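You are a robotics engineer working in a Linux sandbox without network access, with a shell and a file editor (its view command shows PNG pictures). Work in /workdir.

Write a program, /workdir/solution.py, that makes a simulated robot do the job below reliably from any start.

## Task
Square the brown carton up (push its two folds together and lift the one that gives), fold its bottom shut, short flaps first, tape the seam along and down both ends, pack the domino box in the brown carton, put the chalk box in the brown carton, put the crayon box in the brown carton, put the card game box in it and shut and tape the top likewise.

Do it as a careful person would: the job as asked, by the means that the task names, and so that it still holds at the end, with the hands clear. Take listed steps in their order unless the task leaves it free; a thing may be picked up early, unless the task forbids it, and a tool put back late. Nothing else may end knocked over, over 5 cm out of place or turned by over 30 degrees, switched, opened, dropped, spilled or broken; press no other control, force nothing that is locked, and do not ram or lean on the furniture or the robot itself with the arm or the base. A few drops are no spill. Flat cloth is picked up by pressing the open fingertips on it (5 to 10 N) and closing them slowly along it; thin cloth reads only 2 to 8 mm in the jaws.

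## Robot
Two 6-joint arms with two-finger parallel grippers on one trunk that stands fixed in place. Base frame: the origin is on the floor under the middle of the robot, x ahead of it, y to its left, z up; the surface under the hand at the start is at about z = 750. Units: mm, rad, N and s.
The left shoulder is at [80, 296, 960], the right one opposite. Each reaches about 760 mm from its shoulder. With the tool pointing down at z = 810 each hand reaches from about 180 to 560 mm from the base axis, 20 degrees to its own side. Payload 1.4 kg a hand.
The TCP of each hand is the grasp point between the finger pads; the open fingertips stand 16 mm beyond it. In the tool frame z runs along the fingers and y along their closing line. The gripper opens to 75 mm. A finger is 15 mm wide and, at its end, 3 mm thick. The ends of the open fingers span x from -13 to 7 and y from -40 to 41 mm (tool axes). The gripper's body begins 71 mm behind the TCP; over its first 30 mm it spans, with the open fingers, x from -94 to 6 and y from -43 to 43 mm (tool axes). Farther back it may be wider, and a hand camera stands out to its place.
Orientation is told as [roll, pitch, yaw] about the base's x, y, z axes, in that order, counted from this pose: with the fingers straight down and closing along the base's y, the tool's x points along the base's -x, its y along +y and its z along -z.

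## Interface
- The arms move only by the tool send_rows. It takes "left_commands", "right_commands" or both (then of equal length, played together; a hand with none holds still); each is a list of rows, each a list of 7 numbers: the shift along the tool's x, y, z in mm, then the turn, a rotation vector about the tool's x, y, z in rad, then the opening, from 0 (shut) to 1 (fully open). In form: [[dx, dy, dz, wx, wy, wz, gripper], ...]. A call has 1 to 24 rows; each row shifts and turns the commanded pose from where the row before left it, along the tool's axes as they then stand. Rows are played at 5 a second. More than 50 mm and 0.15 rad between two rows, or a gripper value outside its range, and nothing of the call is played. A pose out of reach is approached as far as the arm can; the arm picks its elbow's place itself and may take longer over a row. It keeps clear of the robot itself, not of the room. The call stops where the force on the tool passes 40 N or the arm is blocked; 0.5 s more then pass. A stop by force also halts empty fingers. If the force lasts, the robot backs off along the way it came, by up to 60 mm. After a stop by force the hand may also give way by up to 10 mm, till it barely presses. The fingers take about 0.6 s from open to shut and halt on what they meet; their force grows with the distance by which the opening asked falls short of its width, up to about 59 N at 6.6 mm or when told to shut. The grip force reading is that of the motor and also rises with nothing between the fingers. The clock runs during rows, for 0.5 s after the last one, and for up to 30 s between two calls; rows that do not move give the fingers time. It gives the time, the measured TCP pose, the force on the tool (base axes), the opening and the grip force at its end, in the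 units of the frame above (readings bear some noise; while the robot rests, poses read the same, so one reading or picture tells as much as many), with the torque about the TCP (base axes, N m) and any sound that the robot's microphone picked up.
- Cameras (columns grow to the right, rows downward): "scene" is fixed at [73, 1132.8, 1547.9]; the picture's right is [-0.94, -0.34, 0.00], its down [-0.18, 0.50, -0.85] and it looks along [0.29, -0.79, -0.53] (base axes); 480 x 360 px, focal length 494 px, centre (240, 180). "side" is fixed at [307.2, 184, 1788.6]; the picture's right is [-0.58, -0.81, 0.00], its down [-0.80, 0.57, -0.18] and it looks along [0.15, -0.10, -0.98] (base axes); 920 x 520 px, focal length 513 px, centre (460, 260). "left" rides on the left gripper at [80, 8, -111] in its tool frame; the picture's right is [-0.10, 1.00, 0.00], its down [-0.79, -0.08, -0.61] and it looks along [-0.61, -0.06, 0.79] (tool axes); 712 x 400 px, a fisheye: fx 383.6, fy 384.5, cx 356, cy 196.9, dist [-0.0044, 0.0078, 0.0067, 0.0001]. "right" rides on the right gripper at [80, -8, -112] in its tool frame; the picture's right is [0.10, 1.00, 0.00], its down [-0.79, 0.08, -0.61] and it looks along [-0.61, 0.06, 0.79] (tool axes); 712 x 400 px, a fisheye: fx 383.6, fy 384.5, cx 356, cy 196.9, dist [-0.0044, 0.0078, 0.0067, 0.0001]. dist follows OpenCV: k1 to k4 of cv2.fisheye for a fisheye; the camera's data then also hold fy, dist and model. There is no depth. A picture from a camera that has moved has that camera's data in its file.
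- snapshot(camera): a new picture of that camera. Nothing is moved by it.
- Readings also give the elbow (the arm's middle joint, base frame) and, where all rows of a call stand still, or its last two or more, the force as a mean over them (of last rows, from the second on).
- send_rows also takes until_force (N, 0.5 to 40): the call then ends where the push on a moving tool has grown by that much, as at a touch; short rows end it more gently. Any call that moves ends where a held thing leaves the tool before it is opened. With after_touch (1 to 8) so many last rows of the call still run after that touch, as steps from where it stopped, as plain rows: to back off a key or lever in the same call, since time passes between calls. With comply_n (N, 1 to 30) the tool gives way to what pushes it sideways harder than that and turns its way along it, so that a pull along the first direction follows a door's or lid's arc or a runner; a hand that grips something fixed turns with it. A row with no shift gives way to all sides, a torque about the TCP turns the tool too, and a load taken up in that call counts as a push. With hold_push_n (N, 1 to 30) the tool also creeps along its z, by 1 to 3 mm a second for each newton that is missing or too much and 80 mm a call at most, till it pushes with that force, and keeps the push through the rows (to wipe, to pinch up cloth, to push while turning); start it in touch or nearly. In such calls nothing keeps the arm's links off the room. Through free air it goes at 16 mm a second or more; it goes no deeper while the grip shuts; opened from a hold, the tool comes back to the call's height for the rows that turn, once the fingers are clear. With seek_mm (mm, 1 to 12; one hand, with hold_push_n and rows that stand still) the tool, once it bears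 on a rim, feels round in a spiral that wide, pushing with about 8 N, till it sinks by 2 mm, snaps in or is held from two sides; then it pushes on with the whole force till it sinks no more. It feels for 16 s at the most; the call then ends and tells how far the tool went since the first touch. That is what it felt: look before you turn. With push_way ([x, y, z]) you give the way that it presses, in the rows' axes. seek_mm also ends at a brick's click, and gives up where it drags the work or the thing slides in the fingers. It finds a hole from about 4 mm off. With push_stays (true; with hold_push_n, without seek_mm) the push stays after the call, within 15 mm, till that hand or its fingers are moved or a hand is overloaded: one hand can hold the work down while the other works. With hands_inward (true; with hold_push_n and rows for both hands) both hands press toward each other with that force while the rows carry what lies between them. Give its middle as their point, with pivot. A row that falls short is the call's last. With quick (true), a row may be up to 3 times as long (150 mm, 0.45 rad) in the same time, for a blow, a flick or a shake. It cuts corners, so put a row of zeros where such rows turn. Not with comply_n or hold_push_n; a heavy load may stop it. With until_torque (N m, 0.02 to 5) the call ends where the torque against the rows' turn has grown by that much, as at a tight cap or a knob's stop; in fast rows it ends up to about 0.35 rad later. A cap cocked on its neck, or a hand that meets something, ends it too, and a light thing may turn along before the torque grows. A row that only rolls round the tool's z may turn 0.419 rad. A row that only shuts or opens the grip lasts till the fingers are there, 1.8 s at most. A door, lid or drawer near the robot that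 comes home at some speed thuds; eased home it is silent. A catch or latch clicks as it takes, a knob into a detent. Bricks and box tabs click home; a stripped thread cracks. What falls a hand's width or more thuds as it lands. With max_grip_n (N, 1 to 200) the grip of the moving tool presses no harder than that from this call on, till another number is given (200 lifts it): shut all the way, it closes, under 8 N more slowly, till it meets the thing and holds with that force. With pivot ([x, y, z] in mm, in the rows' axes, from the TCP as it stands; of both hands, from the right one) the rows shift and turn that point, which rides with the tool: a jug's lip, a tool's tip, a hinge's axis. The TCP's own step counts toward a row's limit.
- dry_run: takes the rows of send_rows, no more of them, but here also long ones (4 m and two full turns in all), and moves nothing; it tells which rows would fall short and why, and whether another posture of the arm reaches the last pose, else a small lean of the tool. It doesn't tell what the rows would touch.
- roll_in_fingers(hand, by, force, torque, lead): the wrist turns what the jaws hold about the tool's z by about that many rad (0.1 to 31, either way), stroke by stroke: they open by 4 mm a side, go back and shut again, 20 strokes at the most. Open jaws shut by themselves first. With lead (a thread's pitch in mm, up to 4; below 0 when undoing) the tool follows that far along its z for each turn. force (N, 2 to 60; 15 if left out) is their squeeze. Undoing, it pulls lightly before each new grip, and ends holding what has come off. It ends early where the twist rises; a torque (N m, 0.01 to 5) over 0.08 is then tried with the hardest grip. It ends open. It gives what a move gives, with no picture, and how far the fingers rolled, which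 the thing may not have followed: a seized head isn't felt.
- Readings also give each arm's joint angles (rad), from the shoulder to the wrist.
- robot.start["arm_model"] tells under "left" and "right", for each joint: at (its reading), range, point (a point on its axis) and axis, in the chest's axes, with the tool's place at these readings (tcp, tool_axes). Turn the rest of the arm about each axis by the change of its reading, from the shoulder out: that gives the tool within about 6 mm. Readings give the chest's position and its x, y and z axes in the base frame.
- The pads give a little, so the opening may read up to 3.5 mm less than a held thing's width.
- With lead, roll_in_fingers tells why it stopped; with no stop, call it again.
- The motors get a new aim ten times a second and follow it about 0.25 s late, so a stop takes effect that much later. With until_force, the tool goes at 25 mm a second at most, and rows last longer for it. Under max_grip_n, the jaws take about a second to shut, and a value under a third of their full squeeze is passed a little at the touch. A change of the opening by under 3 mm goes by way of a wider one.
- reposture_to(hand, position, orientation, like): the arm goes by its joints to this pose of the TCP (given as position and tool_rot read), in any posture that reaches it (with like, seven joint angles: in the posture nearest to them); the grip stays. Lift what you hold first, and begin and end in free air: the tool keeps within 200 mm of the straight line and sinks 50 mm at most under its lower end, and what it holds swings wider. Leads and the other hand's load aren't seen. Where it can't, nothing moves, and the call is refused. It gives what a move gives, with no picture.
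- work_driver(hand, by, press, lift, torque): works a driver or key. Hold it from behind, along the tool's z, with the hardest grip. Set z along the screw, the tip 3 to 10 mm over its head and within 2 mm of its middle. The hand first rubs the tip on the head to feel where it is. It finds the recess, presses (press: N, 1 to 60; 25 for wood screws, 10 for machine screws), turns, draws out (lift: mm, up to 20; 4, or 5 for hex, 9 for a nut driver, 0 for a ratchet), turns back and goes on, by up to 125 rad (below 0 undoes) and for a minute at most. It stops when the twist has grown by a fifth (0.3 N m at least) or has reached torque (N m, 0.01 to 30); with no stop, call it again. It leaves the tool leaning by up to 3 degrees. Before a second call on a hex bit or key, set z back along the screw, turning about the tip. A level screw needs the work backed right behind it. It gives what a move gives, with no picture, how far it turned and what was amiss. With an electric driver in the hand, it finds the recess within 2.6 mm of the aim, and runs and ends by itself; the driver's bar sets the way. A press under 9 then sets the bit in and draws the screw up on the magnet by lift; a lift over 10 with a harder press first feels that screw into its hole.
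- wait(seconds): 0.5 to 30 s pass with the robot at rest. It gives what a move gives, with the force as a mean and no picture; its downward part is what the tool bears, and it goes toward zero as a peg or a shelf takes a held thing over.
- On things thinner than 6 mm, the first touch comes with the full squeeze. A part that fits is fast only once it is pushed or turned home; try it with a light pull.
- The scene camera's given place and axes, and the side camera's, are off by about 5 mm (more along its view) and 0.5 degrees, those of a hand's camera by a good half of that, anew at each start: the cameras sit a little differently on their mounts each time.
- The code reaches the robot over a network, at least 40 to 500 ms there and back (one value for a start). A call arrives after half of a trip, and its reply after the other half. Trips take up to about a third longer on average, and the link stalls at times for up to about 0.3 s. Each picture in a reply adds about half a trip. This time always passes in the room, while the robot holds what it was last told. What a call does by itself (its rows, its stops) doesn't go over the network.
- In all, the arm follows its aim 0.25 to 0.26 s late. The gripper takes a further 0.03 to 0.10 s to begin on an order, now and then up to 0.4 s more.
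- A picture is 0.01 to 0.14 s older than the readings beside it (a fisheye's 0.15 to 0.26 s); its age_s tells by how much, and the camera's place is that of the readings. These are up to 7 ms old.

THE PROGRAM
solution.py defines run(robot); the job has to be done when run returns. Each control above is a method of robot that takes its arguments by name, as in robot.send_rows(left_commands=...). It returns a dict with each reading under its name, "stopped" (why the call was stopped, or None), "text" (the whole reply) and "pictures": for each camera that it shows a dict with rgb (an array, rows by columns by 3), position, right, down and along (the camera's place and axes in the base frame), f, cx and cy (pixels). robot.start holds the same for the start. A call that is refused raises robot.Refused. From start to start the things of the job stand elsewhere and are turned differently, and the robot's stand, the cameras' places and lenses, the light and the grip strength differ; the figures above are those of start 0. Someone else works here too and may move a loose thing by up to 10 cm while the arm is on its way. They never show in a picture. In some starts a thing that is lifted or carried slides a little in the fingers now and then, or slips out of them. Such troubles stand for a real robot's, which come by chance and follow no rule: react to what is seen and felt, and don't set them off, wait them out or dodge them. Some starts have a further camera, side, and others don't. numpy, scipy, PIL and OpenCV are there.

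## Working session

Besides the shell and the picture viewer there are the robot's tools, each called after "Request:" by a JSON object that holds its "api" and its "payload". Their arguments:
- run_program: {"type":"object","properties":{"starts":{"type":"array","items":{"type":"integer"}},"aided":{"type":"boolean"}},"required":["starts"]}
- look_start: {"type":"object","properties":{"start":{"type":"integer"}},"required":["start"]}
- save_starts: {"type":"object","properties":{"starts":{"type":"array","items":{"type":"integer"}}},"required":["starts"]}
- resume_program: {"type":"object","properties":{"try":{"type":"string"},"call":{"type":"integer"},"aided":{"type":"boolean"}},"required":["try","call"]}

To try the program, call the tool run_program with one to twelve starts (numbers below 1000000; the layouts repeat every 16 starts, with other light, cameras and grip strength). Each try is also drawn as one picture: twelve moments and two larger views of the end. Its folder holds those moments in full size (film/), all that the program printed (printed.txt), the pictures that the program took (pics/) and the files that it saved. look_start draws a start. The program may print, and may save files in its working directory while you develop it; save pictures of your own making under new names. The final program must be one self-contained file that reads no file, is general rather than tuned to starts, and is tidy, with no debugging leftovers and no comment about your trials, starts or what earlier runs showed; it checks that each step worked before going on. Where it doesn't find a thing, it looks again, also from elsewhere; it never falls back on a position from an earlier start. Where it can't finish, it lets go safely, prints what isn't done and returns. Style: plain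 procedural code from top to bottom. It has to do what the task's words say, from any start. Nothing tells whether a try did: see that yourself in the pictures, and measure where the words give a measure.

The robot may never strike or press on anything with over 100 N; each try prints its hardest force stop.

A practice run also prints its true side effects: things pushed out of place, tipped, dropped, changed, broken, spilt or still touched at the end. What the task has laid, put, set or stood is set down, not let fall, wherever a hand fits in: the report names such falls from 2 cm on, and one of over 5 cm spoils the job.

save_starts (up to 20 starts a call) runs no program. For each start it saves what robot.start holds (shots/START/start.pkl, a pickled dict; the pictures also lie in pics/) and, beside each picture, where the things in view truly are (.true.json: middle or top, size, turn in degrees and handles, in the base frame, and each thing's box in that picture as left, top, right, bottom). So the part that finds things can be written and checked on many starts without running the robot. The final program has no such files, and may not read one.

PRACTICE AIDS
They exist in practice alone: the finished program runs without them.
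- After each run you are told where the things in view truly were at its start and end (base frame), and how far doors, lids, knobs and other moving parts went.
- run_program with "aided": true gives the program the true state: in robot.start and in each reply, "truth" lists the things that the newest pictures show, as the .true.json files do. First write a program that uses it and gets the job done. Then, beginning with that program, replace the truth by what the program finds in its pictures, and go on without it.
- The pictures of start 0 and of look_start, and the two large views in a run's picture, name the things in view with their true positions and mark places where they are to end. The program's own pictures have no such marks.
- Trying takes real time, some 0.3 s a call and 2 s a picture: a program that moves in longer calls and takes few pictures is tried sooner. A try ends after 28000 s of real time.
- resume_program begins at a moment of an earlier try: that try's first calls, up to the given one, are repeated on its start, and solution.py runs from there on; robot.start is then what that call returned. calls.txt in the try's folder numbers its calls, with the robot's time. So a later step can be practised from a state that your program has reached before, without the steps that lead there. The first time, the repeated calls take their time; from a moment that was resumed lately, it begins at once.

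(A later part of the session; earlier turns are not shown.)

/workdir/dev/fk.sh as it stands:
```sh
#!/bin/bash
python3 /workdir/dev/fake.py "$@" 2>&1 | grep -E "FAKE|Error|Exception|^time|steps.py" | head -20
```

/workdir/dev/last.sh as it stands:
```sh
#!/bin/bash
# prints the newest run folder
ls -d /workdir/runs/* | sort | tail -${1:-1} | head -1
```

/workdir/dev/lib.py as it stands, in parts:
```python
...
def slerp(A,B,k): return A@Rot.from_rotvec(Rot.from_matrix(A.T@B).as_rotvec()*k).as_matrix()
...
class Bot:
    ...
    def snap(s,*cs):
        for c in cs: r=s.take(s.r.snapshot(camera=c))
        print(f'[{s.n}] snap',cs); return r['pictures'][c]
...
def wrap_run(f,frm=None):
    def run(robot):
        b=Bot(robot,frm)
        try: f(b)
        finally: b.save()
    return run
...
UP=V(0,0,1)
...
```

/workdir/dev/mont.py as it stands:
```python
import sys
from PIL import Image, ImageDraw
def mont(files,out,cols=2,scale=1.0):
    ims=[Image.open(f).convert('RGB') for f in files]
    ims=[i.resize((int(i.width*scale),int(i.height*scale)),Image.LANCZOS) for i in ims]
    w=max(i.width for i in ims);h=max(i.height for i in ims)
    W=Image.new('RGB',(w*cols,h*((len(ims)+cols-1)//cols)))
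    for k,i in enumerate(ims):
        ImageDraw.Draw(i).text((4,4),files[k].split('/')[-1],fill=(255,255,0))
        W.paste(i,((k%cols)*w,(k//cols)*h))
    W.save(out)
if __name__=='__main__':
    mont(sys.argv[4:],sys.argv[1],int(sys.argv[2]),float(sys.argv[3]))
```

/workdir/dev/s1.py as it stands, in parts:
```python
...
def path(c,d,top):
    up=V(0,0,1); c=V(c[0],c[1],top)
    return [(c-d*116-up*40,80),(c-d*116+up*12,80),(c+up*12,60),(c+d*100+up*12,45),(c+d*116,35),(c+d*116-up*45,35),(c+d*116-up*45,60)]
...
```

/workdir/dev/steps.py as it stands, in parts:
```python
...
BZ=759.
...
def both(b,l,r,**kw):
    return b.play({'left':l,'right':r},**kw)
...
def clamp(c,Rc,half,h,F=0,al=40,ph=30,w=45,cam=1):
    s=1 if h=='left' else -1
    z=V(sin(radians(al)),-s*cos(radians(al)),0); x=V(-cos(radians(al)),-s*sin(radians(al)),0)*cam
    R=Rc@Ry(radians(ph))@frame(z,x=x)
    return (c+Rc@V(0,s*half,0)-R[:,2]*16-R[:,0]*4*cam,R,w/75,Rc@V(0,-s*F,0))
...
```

View /workdir/runs/020_start14/film.png

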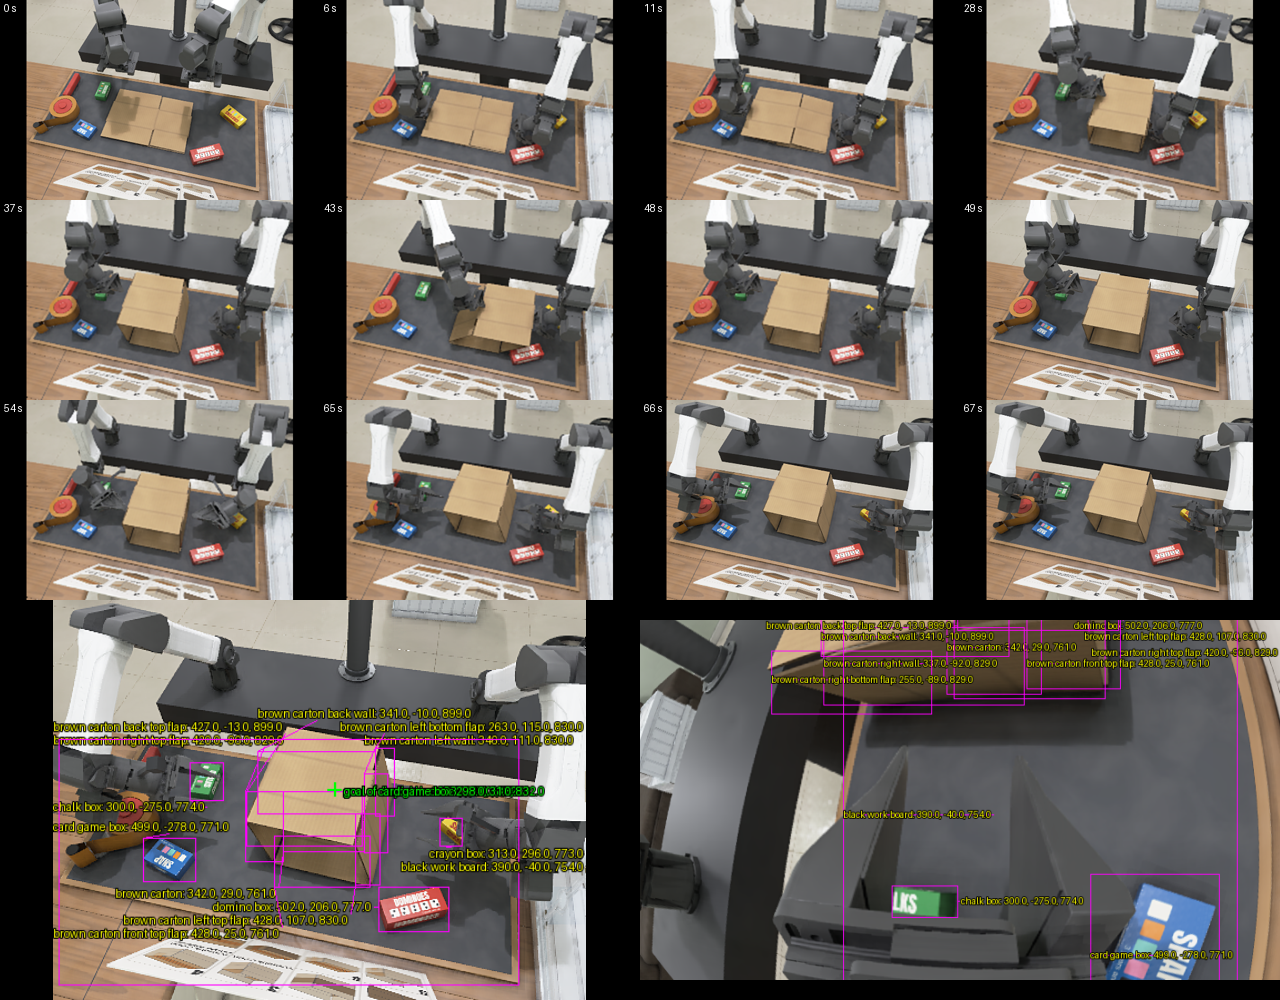

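```bash
cd /workdir; cat >> dev/steps.py <<'E'
def cpose(b):
    """true centre and axes (bottom->top, right->left, front->back) of the carton"""
    T=b.T(); g=lambda n:np.array(T['brown carton '+n]['centre']) if 'brown carton '+n in T else None
    P=[];Q=[]; w=[T['brown carton '+k]['now'] for k in('left wall','right wall') if 'brown carton '+k in T]+[180-T['brown carton back wall']['now'] for _ in[0] if 'brown carton back wall' in T]
    if not w: return None
    th=radians(w[0]); e=V(0,-cos(th),sin(th))
    M={'left wall':V(0,101.7,0),'right wall':V(0,-101.7,0),'back wall':e*70+UP*1.7}
    for k,p in list(M.items())+[('front wall',-e*70-UP*1.7)]:
        if k in M and g(k) is not None: P.append(p);Q.append(g(k))
        for end,s in(('bottom',-1),('top',1)):
            n=k[:-4]+end+' flap'
            if g(n) is not None:
                a=radians(T['brown carton '+n]['now']); nrm={'l':-np.cross(V(1,0,0),-e),'r':np.cross(V(1,0,0),-e),'b':-UP,'f':UP}[k[0]]
                P.append(p+V(s*((47 if k[0] in 'lr' else 50.5)+35.5*cos(a)),0,0)+nrm*35.5*sin(a));Q.append(g(n))
    if 'brown carton' in T: P.append(-e*70-UP*1.7);Q.append(np.array(T['brown carton']['centre']))
    P=np.array(P);Q=np.array(Q)
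    if len(P)<3: return None
    R=Rot.align_vectors(Q-Q.mean(0),P-P.mean(0))[0].as_matrix()
    return Q.mean(0)-R@P.mean(0),R,w[0]
def crep(b,c=None,R=None):
    o=cpose(b)
    if o is None: print('     carton ?'); return
    s=f'     carton {o[0].round(0)} th {o[2]:.0f}'
    s+=f' err {(o[0]-c).round(0)} {np.degrees(Rot.from_matrix(o[1]@R.T).as_rotvec()).round(0)}' if c is not None else f' top {o[1][:,0].round(2)} long {degrees(atan2(o[1][1,1],o[1][0,1])):.0f}'
    T=b.T(); g=lambda n:(f"{T['brown carton '+n]['now']:.0f}" if 'brown carton '+n in T else '?')
    print(s,'bot',*[g(k+' bottom flap') for k in('left','right','front','back')],'top',*[g(k+' top flap') for k in('left','right','front','back')],flush=True)
E
cat > solution.py <<'E'
import sys; sys.path.insert(0,'/workdir/dev')
from steps import *
def main(b):
    c,Rc,size,hold,to,F=V(391,5,832),np.eye(3),V(241,207,147),V(20,0,20),(380,0),6
    half=size[1]/2
    def P(c,R,out=0,F=0,up=0): return [clamp(c+R@hold+UP*up,R,half+out,h,F) for h in BASE]
    def mv(way,**kw): return both(b,[w[0] for w in way],[w[1] for w in way],**kw)
    crep(b,c,Rc)
    for k in np.linspace(0,1,9):
        R=slerp(Rc,np.eye(3),k)@Ry(k*pi/2); cc=c+(V(*to,0)-c)*k; cc[2]=BZ+12+np.abs(R[2])@size/2
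        mv([P(cc,R,0,F)],step=25,hold=1); crep(b,cc,R)
        if k in(0.5,0.75): b.snap('scene')
run=wrap_run(main,('020_start14',24))
E
dev/fk.sh 020_start14 24
```

```text
time 11.500000000000002
```

Request:
{"api": "resume_program", "payload": {"try": "020_start14", "call": 24, "aided": true}}

```text
start 14: the program ran to its end; ended at 67 s after 11 calls; force stops 0; side effects: toy carton right is still touched; toy carton left top is still touched; picture: runs/021_start14/film.png
truly, at the start (base frame, mm): domino box middle [502.0, 206.0, 777.0], turned 116.0 degrees; brown carton inside top [345.0, 30.0, 832.0], turned -90.0 degrees; chalk box middle [300.0, -275.0, 774.0], turned 2.0 degrees; crayon box middle [313.0, 296.0, 773.0], turned -127.0 degrees; card game box middle [499.0, -278.0, 771.0], turned -105.0 degrees; brown carton back bottom flap middle [304.0, -110.0, 770.0], turned to 0.0 degrees (shut 90.0, open 0.0); brown carton left bottom flap middle [308.0, 60.0, 767.0], turned to 0.0 degrees (shut 90.0, open 0.0); brown carton back wall middle [390.0, -110.0, 770.0], turned to 178.0 degrees (shut 90.0, open 0.0); brown carton left wall middle [390.0, 60.0, 767.0], turned to 2.0 degrees (shut 90.0, open 0.0); brown carton front bottom flap middle [304.0, 30.0, 761.0], turned to 0.0 degrees (shut 90.0, open 0.0); black work board middle [390.0, -40.0, 754.0], turned -90.0 degrees; brown carton back top flap middle [476.0, -110.0, 770.0], turned to 0.0 degrees (shut 90.0, open 0.0); brown carton left top flap middle [472.0, 60.0, 767.0], turned to 0.0 degrees (shut 90.0, open 0.0); brown carton front top flap middle [476.0, 30.0, 761.0], turned to 0.0 degrees (shut 90.0, open 0.0); base tier left door middle [368.0,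 434.0, 871.0], turned to 0.0 degrees (shut 0.0, open 150.0); red tape gun middle [398.0, -400.0, 788.0], turned 0.0 degrees
truly, at the end (base frame, mm): brown carton middle [346.0, 19.0, 830.0], turned -81.0 degrees; domino box middle [502.0, 206.0, 777.0], turned 116.0 degrees; brown carton inside top [336.0, 35.0, 912.0], turned -81.0 degrees; chalk box middle [300.0, -275.0, 774.0], turned 2.0 degrees; crayon box middle [313.0, 296.0, 773.0], turned -127.0 degrees; card game box middle [499.0, -278.0, 771.0], turned -105.0 degrees; brown carton right wall middle [393.0, -102.0, 909.0], turned to 55.5 degrees (shut 90.0, open 0.0); brown carton left wall middle [362.0, 94.0, 870.0], turned to 55.5 degrees (shut 90.0, open 0.0); brown carton left top flap middle [435.0, 99.0, 834.0], turned to 0.1 degrees (shut 90.0, open 0.0); brown carton right top flap middle [467.0, -98.0, 873.0], turned to -0.0 degrees (shut 90.0, open 0.0); brown carton right bottom flap middle [320.0, -107.0, 946.0], turned to -0.0 degrees (shut 90.0, open 0.0); brown carton back wall middle [409.0, -27.0, 950.0], turned to 124.5 degrees (shut 90.0, open 0.0); brown carton left bottom flap middle [288.0, 90.0, 907.0], turned to 0.0 degrees (shut 90.0, open 0.0); brown carton back top flap middle [486.0, -22.0, 912.0], turned to 0.0 degrees (shut 90.0, open 0.0); brown carton front top flap middle [424.0, 25.0, 794.0], turned to 3.9 degrees (shut 90.0, open 0.0); black work board middle [390.0, -40.0, 754.0], turned -90.0 degrees
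truly, parts that move: brown carton back bottom flap turns from 90 (shut) to 0 (open) degrees: 0 at the start, 0 to 0 on the way, 0 at the end; brown carton left bottom flap turns from 90 (shut) to 0 (open) degrees: 0 at the start, 0 to 0 on the way, 0 at the end; brown carton back wall turns from 90 (shut) to 0 (open) degrees: 178 at the start, 90.6 to 178 on the way, 124.5 at the end; brown carton left wall turns from 90 (shut) to 0 (open) degrees: 2 at the start, 2 to 89.4 on the way, 55.5 at the end; brown carton front bottom flap turns from 90 (shut) to 0 (open) degrees: 0 at the start, 0 to 0.1 on the way, 0.1 at the end; brown carton back top flap turns from 90 (shut) to 0 (open) degrees: 0 at the start, 0 to 0 on the way, 0 at the end; brown carton left top flap turns from 90 (shut) to 0 (open) degrees: 0 at the start, 0 to 1.3 on the way, 0.1 at the end; brown carton front top flap turns from 90 (shut) to 0 (open) degrees: 0 at the start, 0 to 4 on the way, 3.9 at the end
     carton [395.   5. 833.] th 89 err [4. 0. 1.] [ 0. -0.  2.] bot 0 -0 ? 0 top 1 -0 0 0
[25 t=56.8]  l p=(401,124,866) d=(-3,1,-2) dr=(-0,1,-0) F=(1.2,-7.4,-0.2) w=44.3 | r p=(409,-115,867) d=(4,-2,-1) dr=(0,0,-1) F=(-0.8,5.8,0.2) w=45.0 
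     carton [394.   5. 841.] th 89 err [ 3. -0. -3.] [-0.  1.  2.] bot 0 -0 ? 0 top 1 -0 0 0
[26 t=57.9]  l p=(403,124,882) d=(-5,1,-5) dr=(0,1,-0) F=(0.9,-6.9,0.4) w=44.3 | r p=(411,-116,882) d=(3,-2,-5) dr=(-1,1,-1) F=(-1.6,4.8,1.2) w=45.0 
     carton [390.   4. 858.] th 87 err [ 1.  0. -8.] [-2.  1.  2.] bot 0 -0 ? 0 top 1 -0 ? 0
[27 t=59.1]  l p=(406,123,897) d=(-4,1,-4) dr=(1,0,-0) F=(0.4,-6.4,0.4) w=44.5 | r p=(413,-116,896) d=(3,-2,-6) dr=(-1,0,-1) F=(-1.8,4.4,1.7) w=45.0 
     carton [389.   3. 875.] th 87 err [  1.  -0. -10.] [-2. -1.  2.] bot 0 -0 ? 0 top 1 -0 ? 0
[28 t=60.3]  l p=(409,122,908) d=(-2,0,-3) dr=(1,0,-0) F=(0.3,-6.0,0.7) w=44.5 | r p=(415,-117,904) d=(3,-2,-7) dr=(-1,0,-1) F=(-2.3,4.2,2.1) w=45.0 
     carton [389.   2. 885.] th 86 err [  2.  -1. -14.] [-1. -4.  3.] bot 0 -0 ? 0 top 1 -0 ? 0
[29 t=61.5]  l p=(410,120,915) d=(-2,-0,-0) dr=(1,-1,-0) F=(0.0,-6.2,0.2) w=44.5 | r p=(415,-118,912) d=(3,-2,-4) dr=(-2,-0,-1) F=(-1.6,5.6,1.4) w=45.0 
     carton [387.   1. 895.] th 85 err [  2.  -1. -14.] [-2. -7.  4.] bot 0 -0 ? 0 top 1 -0 1 0
[30] snap ('scene',)
[31 t=62.8]  l p=(411,119,917) d=(-1,-1,3) dr=(-0,-1,-0) F=(-0.3,-5.7,-0.2) w=44.5 | r p=(415,-120,910) d=(4,-3,-4) dr=(-2,-0,-1) F=(-1.1,6.5,1.2) w=45.0 
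     carton [386.  -0. 893.] th 85 err [  2.  -2. -19.] [ -1. -17.   4.] bot 0 -0 ? 0 top 1 -0 ? 0
[32 t=64.0]  l p=(411,116,917) d=(1,-3,10) dr=(-2,-1,0) F=(-0.6,-5.3,-1.5) w=44.5 | r p=(413,-122,902) d=(3,-5,-4) dr=(-2,0,-1) F=(-0.3,8.2,0.6) w=45.0 
     carton [384.  -3. 886.] th 86 err [  1.  -4. -25.] [  1. -28.   3.] bot 0 -0 ? 0 top 1 -0 ? 0
[33] snap ('scene',)
[34 t=65.3]  l p=(406,109,906) d=(-1,-10,11) dr=(-3,-0,-0) F=(0.3,-2.2,-1.5) w=44.5 | r p=(405,-112,895) d=(-2,5,-0) dr=(0,-0,1) F=(0.0,3.1,1.1) w=45.0 
     carton [394.  -3. 901.] th 62 err [13. -4. -3.] [ -5. -47.  18.] bot 0 -0 ? 0 top 1 -0 4 0
[35 t=66.5]  l p=(404,108,890) d=(0,-10,12) dr=(-3,-1,0) F=(-0.3,-1.8,-1.4) w=44.5 | r p=(402,-111,880) d=(-1,7,3) dr=(1,-1,1) F=(0.1,2.3,0.7) w=45.0 
     carton [378.  -4. 890.] th 56 err [-2. -4. -2.] [ -5. -64.  14.] bot 0 -0 ? ? top 0 -0 4 0
```

```bash
cd /workdir; python3 dev/mont.py v/a.png 2 1.4 $(ls $(dev/last.sh)/pics/*.png | tail -2)
```

```text
(no output)
```

View /workdir/v/a.png

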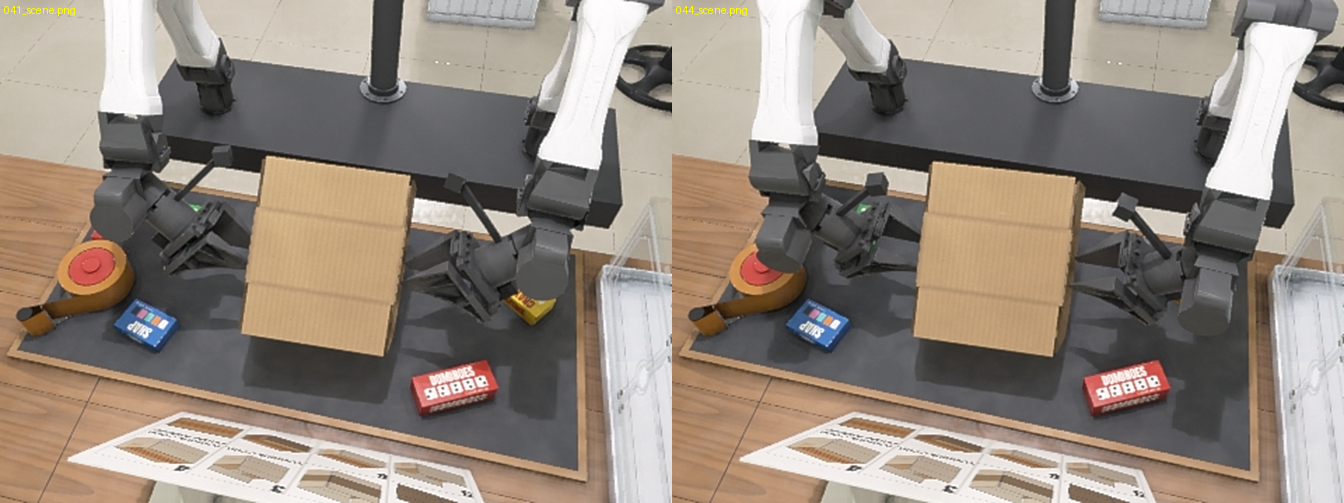

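```bash
cd /workdir; ls; ls dev; wc -l dev/*.py; cat dev/kin.py; cat dev/lib.py
```

```text
dev
pics
runs
shots
solution.py
start0
v
__pycache__
cam.py
fake.py
fk.sh
kin.py
last.sh
lib.py
mont.py
p.sh
s1.py
s2.py
s3.py
steps.py
   42 dev/cam.py
   32 dev/fake.py
   52 dev/kin.py
  176 dev/lib.py
   13 dev/mont.py
   24 dev/s1.py
   12 dev/s2.py
   12 dev/s3.py
  102 dev/steps.py
  465 total
import numpy as np
from scipy.spatial.transform import Rotation as Rot
from math import sin, cos, atan2, acos, asin, hypot, pi, radians, degrees
R0=np.diag([-1.,1,-1])
def rpy(r,p,y): return Rot.from_euler('xyz',[r,p,y]).as_matrix()@R0
def Rx(a): return np.array([[1,0,0],[0,cos(a),-sin(a)],[0,sin(a),cos(a)]])
def Ry(a): return np.array([[cos(a),0,sin(a)],[0,1,0],[-sin(a),0,cos(a)]])
def Rz(a): return np.array([[cos(a),-sin(a),0],[sin(a),cos(a),0],[0,0,1]])
def V(*a): return np.array(a,float)
def unit(v): v=np.asarray(v,float); return v/np.linalg.norm(v)
def frame(z,x=None,y=None):
    z=unit(z)
    if x is not None:
        x=unit(np.asarray(x,float)-z*np.dot(x,z)); y=np.cross(z,x)
    else:
        y=unit(np.asarray(y,float)-z*np.dot(y,z)); x=np.cross(y,z)
    return np.column_stack([x,y,z])
BASE={'left':V(60,300,960),'right':V(60,-300,960)}
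LO=V(-2.58,-1.536,0.035,-1.536,-1.536,-2.059); HI=V(2.58,2.059,3.054,1.536,1.536,2.059)
L1=264.;L2=hypot(245,60);OFF=atan2(60,245)
def own(h,q):
    s=-1 if h=='left' else 1
    return V(s*q[0],q[1],q[3],q[4],s*(q[5]-pi/2),s*q[6])
def theirs(h,t):
    s=-1 if h=='left' else 1
    return [s*t[0],t[1],0.0,t[2],t[3],s*t[4]+pi/2,s*t[5]]
def fk(h,t,pts=False):
    A=Rz(t[0]); s=BASE[h]+A@V(20,0,0)
    A2=A@Ry(t[1]); e=s+A2@V(0,0,264)
    A3=A2@Ry(t[2]); w=e+A3@V(-60,0,245)
    A4=A3@Ry(t[3]); u=w+A4@V(0,0,74)
    R=A4@Rx(t[4])@Rz(t[5]); p=u+R@V(44,0,166.3)
    if pts: return p,R,(s,e,w,u),(A,A2,A3,A4)
    return p,R
def wrap(a): return (a+pi)%(2*pi)-pi
def ik(h,p,R):
    """joint angles and margin to limits (rad); margin<0: unreachable"""
    u=p-R@V(44,0,166.3)-BASE[h]
    t0=atan2(u[1],u[0]); A=Rz(t0); M=A.T@R
    t4=-asin(np.clip(M[1,2],-1,1)); ph=atan2(M[0,2],M[2,2])
    N=(Ry(ph)@Rx(t4)).T@M; t5=atan2(N[1,0],N[0,0])
    r=hypot(u[0],u[1])-20-74*sin(ph); z=u[2]-74*cos(ph); d=hypot(r,z)
    c=(d*d-L1*L1-L2*L2)/(2*L1*L2)
    if abs(c)>1: return None,-1-(abs(c)-1)
    b=acos(c); t1=atan2(r,z)-atan2(L2*sin(b),L1+L2*cos(b)); t2=b+OFF
    t3=wrap(ph-t1-t2)
    t=V(t0,t1,t2,t3,t4,t5)
    return t,min((t-LO).min(),(HI-t).min(),b-0.15)
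def jac(h,t):
    p,R,(s,e,w,u),(A,A2,A3,A4)=fk(h,t,True)
    ax=[V(0,0,1),A[:,1],A[:,1],A[:,1],A4[:,0],R[:,2]]; pt=[BASE[h],s,e,w,u,u]
    return np.array([np.r_[np.cross(a,p-q)/1000,a] for a,q in zip(ax,pt)]).T
from kin import *
import time, json, pickle, os
K=V(80,80,80,10,10,10)
np.set_printoptions(precision=2,suppress=True,linewidth=200)
LOAD={}
def loaded(h,p,R,F):
    """LOAD[h]=(weight, centre of mass, point where F acts), points in the tool frame"""
    if not np.any(F) and h not in LOAD: return p,R
    t,_=ik(h,p,R)
    if t is None: return p+np.array(F[:3])*2.5,R
    w=np.r_[F,np.zeros(6-len(F))]
    if h in LOAD:
        W,c,a=LOAD[h]; w=w+np.r_[0,0,W,(np.cross(R@c,[0,0,W])+np.cross(R@a,w[:3]))/1000]
    return fk(h,t+jac(h,t).T@w/K)
def slerp(A,B,k): return A@Rot.from_rotvec(Rot.from_matrix(A.T@B).as_rotvec()*k).as_matrix()
def angle(A,B): return np.linalg.norm(Rot.from_matrix(A.T@B).as_rotvec())
class Bot:
    def __init__(s,robot,frm=None):
        s.r=robot; s.last=robot.start
        s.cmd={h:s.pose(h) for h in BASE}
        s.des={h:(*s.pose(h),min(1,s.last[h+'_gripper_width']/75),np.zeros(3)) for h in BASE}
        s.n=0; s.truth={}; s.log=[]; s.mem={}
        if frm:
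            L=pickle.load(open(f'/workdir/runs/{frm[0]}/log.pkl','rb'))
            e=[x for x in L if x['n']==frm[1]][-1]; s.cmd=dict(e['cmd']); s.des=dict(e['des']); s.n=e['n']; s.mem=dict(e['mem'])
            s.log=[{**x,'pics':{}} for x in L if x['n']<frm[1]]
        s.take(robot.start,False)
    def take(s,r,count=True):
        if count: s.n+=1
        if 'left_position' in r: s.last=r
        for t in r.get('truth',[]) or []: s.truth[t['name']]=t
        s.log.append({**{k:v for k,v in r.items() if k!='pictures'},'n':s.n,'cmd':dict(s.cmd),'des':dict(s.des),'mem':dict(s.mem),'pics':r.get('pictures',{})})
        return r
    def pose(s,h): return np.array(s.last[h+'_position']),rpy(*s.last[h+'_tool_rot'])
    def force(s,h):
        """force that the tool exerts, from the joints' deflection"""
        t=own(h,s.last[h+'_joint angles']); tc,_=ik(h,*s.cmd[h])
        if tc is None: return np.zeros(3)
        w=V(1,1,1,5,5,5); J=jac(h,t)
        return np.linalg.lstsq(J[:3].T*w[:,None],K*(tc-t)*w,rcond=None)[0]
    def show(s,tag,hs):
        r=s.last
        extra=[l[:100] for l in r['text'].split('\n') if not l.startswith(('left_','right_','chest','clock','stops so far')) and 'joints allow' not in l]
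        f=lambda v,n=0:'('+','.join(f'{x:.{n}f}' for x in v)+')'
        print(f"[{s.n} t={r['clock']}] {tag}",' | '.join(f"{h[0]} p={f(r[h+'_position'])} d={f(s.pose(h)[0]-s.des[h][0])} dr={f(np.degrees(Rot.from_matrix(s.pose(h)[1]@s.des[h][1].T).as_rotvec()))} F={f(s.force(h),1)} w={r[h+'_gripper_width']:.1f}" for h in hs),extra or '',flush=True)
    def play(s,paths,step=30,ang=0.12,tag='',hold=0,quiet=False,**kw):
        """paths: {hand:[(p,R,g,F),...]} equal number of waypoints"""
        hs=list(paths); m=len(paths[hs[0]])
        seq={h:[] for h in hs}
        cur={h:s.des[h] for h in hs}
        for i in range(m):
            tg={}; n=1
            for h in hs:
                w=list(paths[h][i])+[None]*4
                tg[h]=[cur[h][k] if w[k] is None else (np.array(w[k],float) if k!=2 else w[k]) for k in range(4)]
                a=loaded(h,cur[h][0],cur[h][1],cur[h][3]); c=loaded(h,tg[h][0],tg[h][1],tg[h][3])
                n=max(n,int(np.ceil(np.linalg.norm(a[0]-c[0])/step-1e-6)),int(np.ceil(angle(a[1],c[1])/ang-1e-6)))
            for h in hs:
                p,R,g,F=tg[h]; p0,Ra,_,F0=cur[h]
                for k in range(1,n+1): seq[h].append((p0+(p-p0)*k/n,slerp(Ra,R,k/n),g,F0+(F-F0)*k/n))
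                cur[h]=tuple(tg[h])
        for h in hs:
            seq[h]+=[seq[h][-1]]*hold
            mg=min(ik(h,w[0],w[1])[1] for w in seq[h])
            if mg<0.0: raise Exception(f'unreachable {h} {tag} {mg:.2f}')
        N=len(seq[hs[0]])
        for a in range(0,N,24):
            args={}
            for h in hs:
                rows=[]; p0,Ra=s.cmd[h]
                for w in seq[h][a:a+24]:
                    p,R=loaded(h,w[0],w[1],w[3])
                    rows.append([*map(float,Ra.T@(p-p0)),*map(float,Rot.from_matrix(Ra.T@R).as_rotvec()),float(w[2])]); p0,Ra=p,R
                args[h+'_commands']=rows; s.cmd[h]=(p0,Ra); s.des[h]=w
            r=s.r.send_rows(**args,**kw)
            bad=r['stopped'] or 'out of reach' in r['text']
            if bad:
                s.last=r
                for h in hs: s.cmd[h]=s.pose(h); s.des[h]=(*s.pose(h),s.des[h][2],np.zeros(3))
            s.take(r)
            if not quiet or bad: s.show(tag,hs)
            if bad: break
        return r
    def go(s,h,p=None,R=None,g=None,F=None,**kw): return s.play({h:[(p,R,g,F)]},**kw)
    def by(s,h,d,**kw): return s.go(h,s.des[h][0]+np.array(d,float),**kw)
    def grip(s,h,g,**kw): return s.go(h,None,None,g,tag='grip',**kw)
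    def snap(s,*cs):
        for c in cs: r=s.take(s.r.snapshot(camera=c))
        print(f'[{s.n}] snap',cs); return r['pictures'][c]
    def wait(s,t=0.5):
        r=s.take(s.r.wait(seconds=t)); s.show('wait',list(BASE)); return r
    def jpath(s,h,p,R,g=None,n=None):
        t0,_=ik(h,*s.des[h][:2]); t1,m=ik(h,np.array(p,float),R)
        if t1 is None: raise Exception('unreachable')
        n=n or int(max(2,np.abs(t1-t0).max()/0.1))
        return [(*fk(h,t0+(t1-t0)*k/n),g,np.zeros(3)) for k in range(1,n+1)]
    def jgo(s,h,p,R,g=None,**kw):
        return s.play({h:s.jpath(h,p,R,g)},step=45,ang=0.145,**kw)
    def touch(s,hs,depth=8,step=3):
        """lower the given hands softly by depth"""
        return s.play({h:[(s.des[h][0]-V(0,0,depth),)] for h in hs},step=step,hold=1,tag='touch')
    def T(s):
        return {t['name']:t for t in s.last.get('truth',[])}
    def state(s):
        T=s.T(); g=lambda n:(f"{T['brown carton '+n]['now']:.1f}" if 'brown carton '+n in T else '?')
        c=T.get('brown carton inside',{})
        print('     wall',g('left wall'),g('right wall'),'bottom LRFB',*[g(k+' bottom flap') for k in('left','right','front','back')],'top',*[g(k+' top flap') for k in('left','right','front','back')],'in',c.get('top'),c.get('yaw'),flush=True)
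    def save(s):
        pickle.dump(s.log,open('log.pkl','wb'))
CAM={'left':V(80,8,-111),'right':V(80,-8,-112)}
def tip(R,p,d=16): return np.array(p,float)-R[:,2]*d+R[:,0]*3
def wrap_run(f,frm=None):
    def run(robot):
        b=Bot(robot,frm)
        try: f(b)
        finally: b.save()
    return run
Z=np.zeros(3)
UP=V(0,0,1)
def az(a): return V(cos(radians(a)),sin(radians(a)),0)
def grip_in_gun(beta,flip,gx=-195,gzo=-3):
    b=radians(beta); z=V(sin(b),0,-cos(b)); x=V(-cos(b),0,-sin(b))*(-1 if flip else 1)
    return V(gx,32,gzo),frame(z,x=x)
def gun_axes(d,pitch):
    c,s=cos(radians(pitch)),sin(radians(pitch)); n=-d*c-UP*s; u=UP*c-d*s
    return np.column_stack([n,u,np.cross(n,u)])
def tool_of(roller,G,grip): return roller+G@grip[0],G@grip[1]
def gun_of(p,R,grip): G=R@grip[1].T; return p-G@grip[0],G
HUB=V(-110,57.5,0)
def look(h,at,frm,up=None):
    """tool pose that puts the hand camera at frm looking at at"""
    al=unit(V(-0.61,-0.06 if h=='left' else 0.06,0.79)); dn=V(-0.79,-0.08 if h=='left' else 0.08,-0.61)
    A=frame(al,y=dn); best=None
    for k in range(0,360,10):
        B=frame(np.array(at)-np.array(frm),y=V(0.01,0.02,-1))@Rz(radians(k))@Rx(radians(-12))
        R=B@A.T; p=np.array(frm)-R@CAM[h]; m=ik(h,p,R)[1]
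        if best is None or m>best[0]: best=(m,p,R)
    return best[1:]
def wrench(b,h):
    t=own(h,b.last[h+'_joint angles']); tc,_=ik(h,*b.cmd[h])
    return np.linalg.solve(jac(h,t).T,K*(tc-t))
def gunstate(b,grip=None):
    g=b.T().get('red tape gun')
    print('    ',b.n,'gun',(g['centre'],g['yaw'],g['tilt'],g['foot_top_z']) if g else None,'F',b.force('right').round(1),'M',np.round(b.last['right_moment'],2),flush=True)
from scipy.optimize import least_squares
def true_gun(g,G0):
    c=np.array(g['centre']); hd=np.array(g['handles'][0])
    def f(w):
        G=Rot.from_rotvec(w).as_matrix()@G0
        return np.r_[G@V(-93,-17,0)-(hd-c),1.6*(degrees(acos(np.clip(G[2,2],-1,1)))-g['tilt']),1.6*hypot(*G[:2,0])*degrees(wrap(atan2(G[1,0],G[0,0])-radians(g['yaw']))),0.01*w]
    G=Rot.from_rotvec(least_squares(f,np.zeros(3)).x).as_matrix()@G0
    return c+G@V(141,-50,-2),G

def hold_gun(grip,W=3.7):
    LOAD['right']=(W,grip[1].T@(V(-115,55,0)-grip[0]),grip[1].T@(-grip[0]))
def gun_path(b,grip,way,n=8):
    """way: list of (roller,G[,F])"""
    r0,G0=gun_of(*b.des['right'][:2],grip); F0=b.des['right'][3]; out=[]
    for w in way:
        r,G=w[:2]; F=np.array(w[2],float) if len(w)>2 else Z
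        m=max(1,int(np.ceil(angle(G0,G)/0.1)))
        out+=[(*tool_of(r0+(r-r0)*k/m,slerp(G0,G,k/m),grip),None,F0+(F-F0)*k/m) for k in range(1,m+1)]
        r0,G0,F0=r,G,F
    return out
def gunrep(b,grip):
    g=b.T().get('red tape gun'); r,G=gun_of(*b.pose('right'),grip); rd,Gd=gun_of(*b.des['right'][:2],grip)
    s=f"   {b.n} meas {r.round(0)} d {(r-rd).round(0)} {np.degrees(Rot.from_matrix(Gd.T@G).as_rotvec()).round(1)}"
    if g:
        rt,Gt=true_gun(g,G); s+=f" true {rt.round(0)} tilt {g['tilt']} rel {np.degrees(Rot.from_matrix(G.T@Gt).as_rotvec()).round(1)} low {g['foot_top_z'][0]}"
    print(s,[l[:90] for l in b.last['text'].split('\n') if not l.startswith(('left','right','chest','clock','stops so far'))] or '',flush=True)

def gun_swing(b,grip,r,G,zmin,n=24):
    out=[]
    for k,(p,R,g,F) in enumerate(b.jpath('right',*tool_of(r,G,grip),n=n)):
        out.append((p+UP*max(0,zmin-gun_of(p,R,grip)[0][2]),R,g,F))
    return out
```

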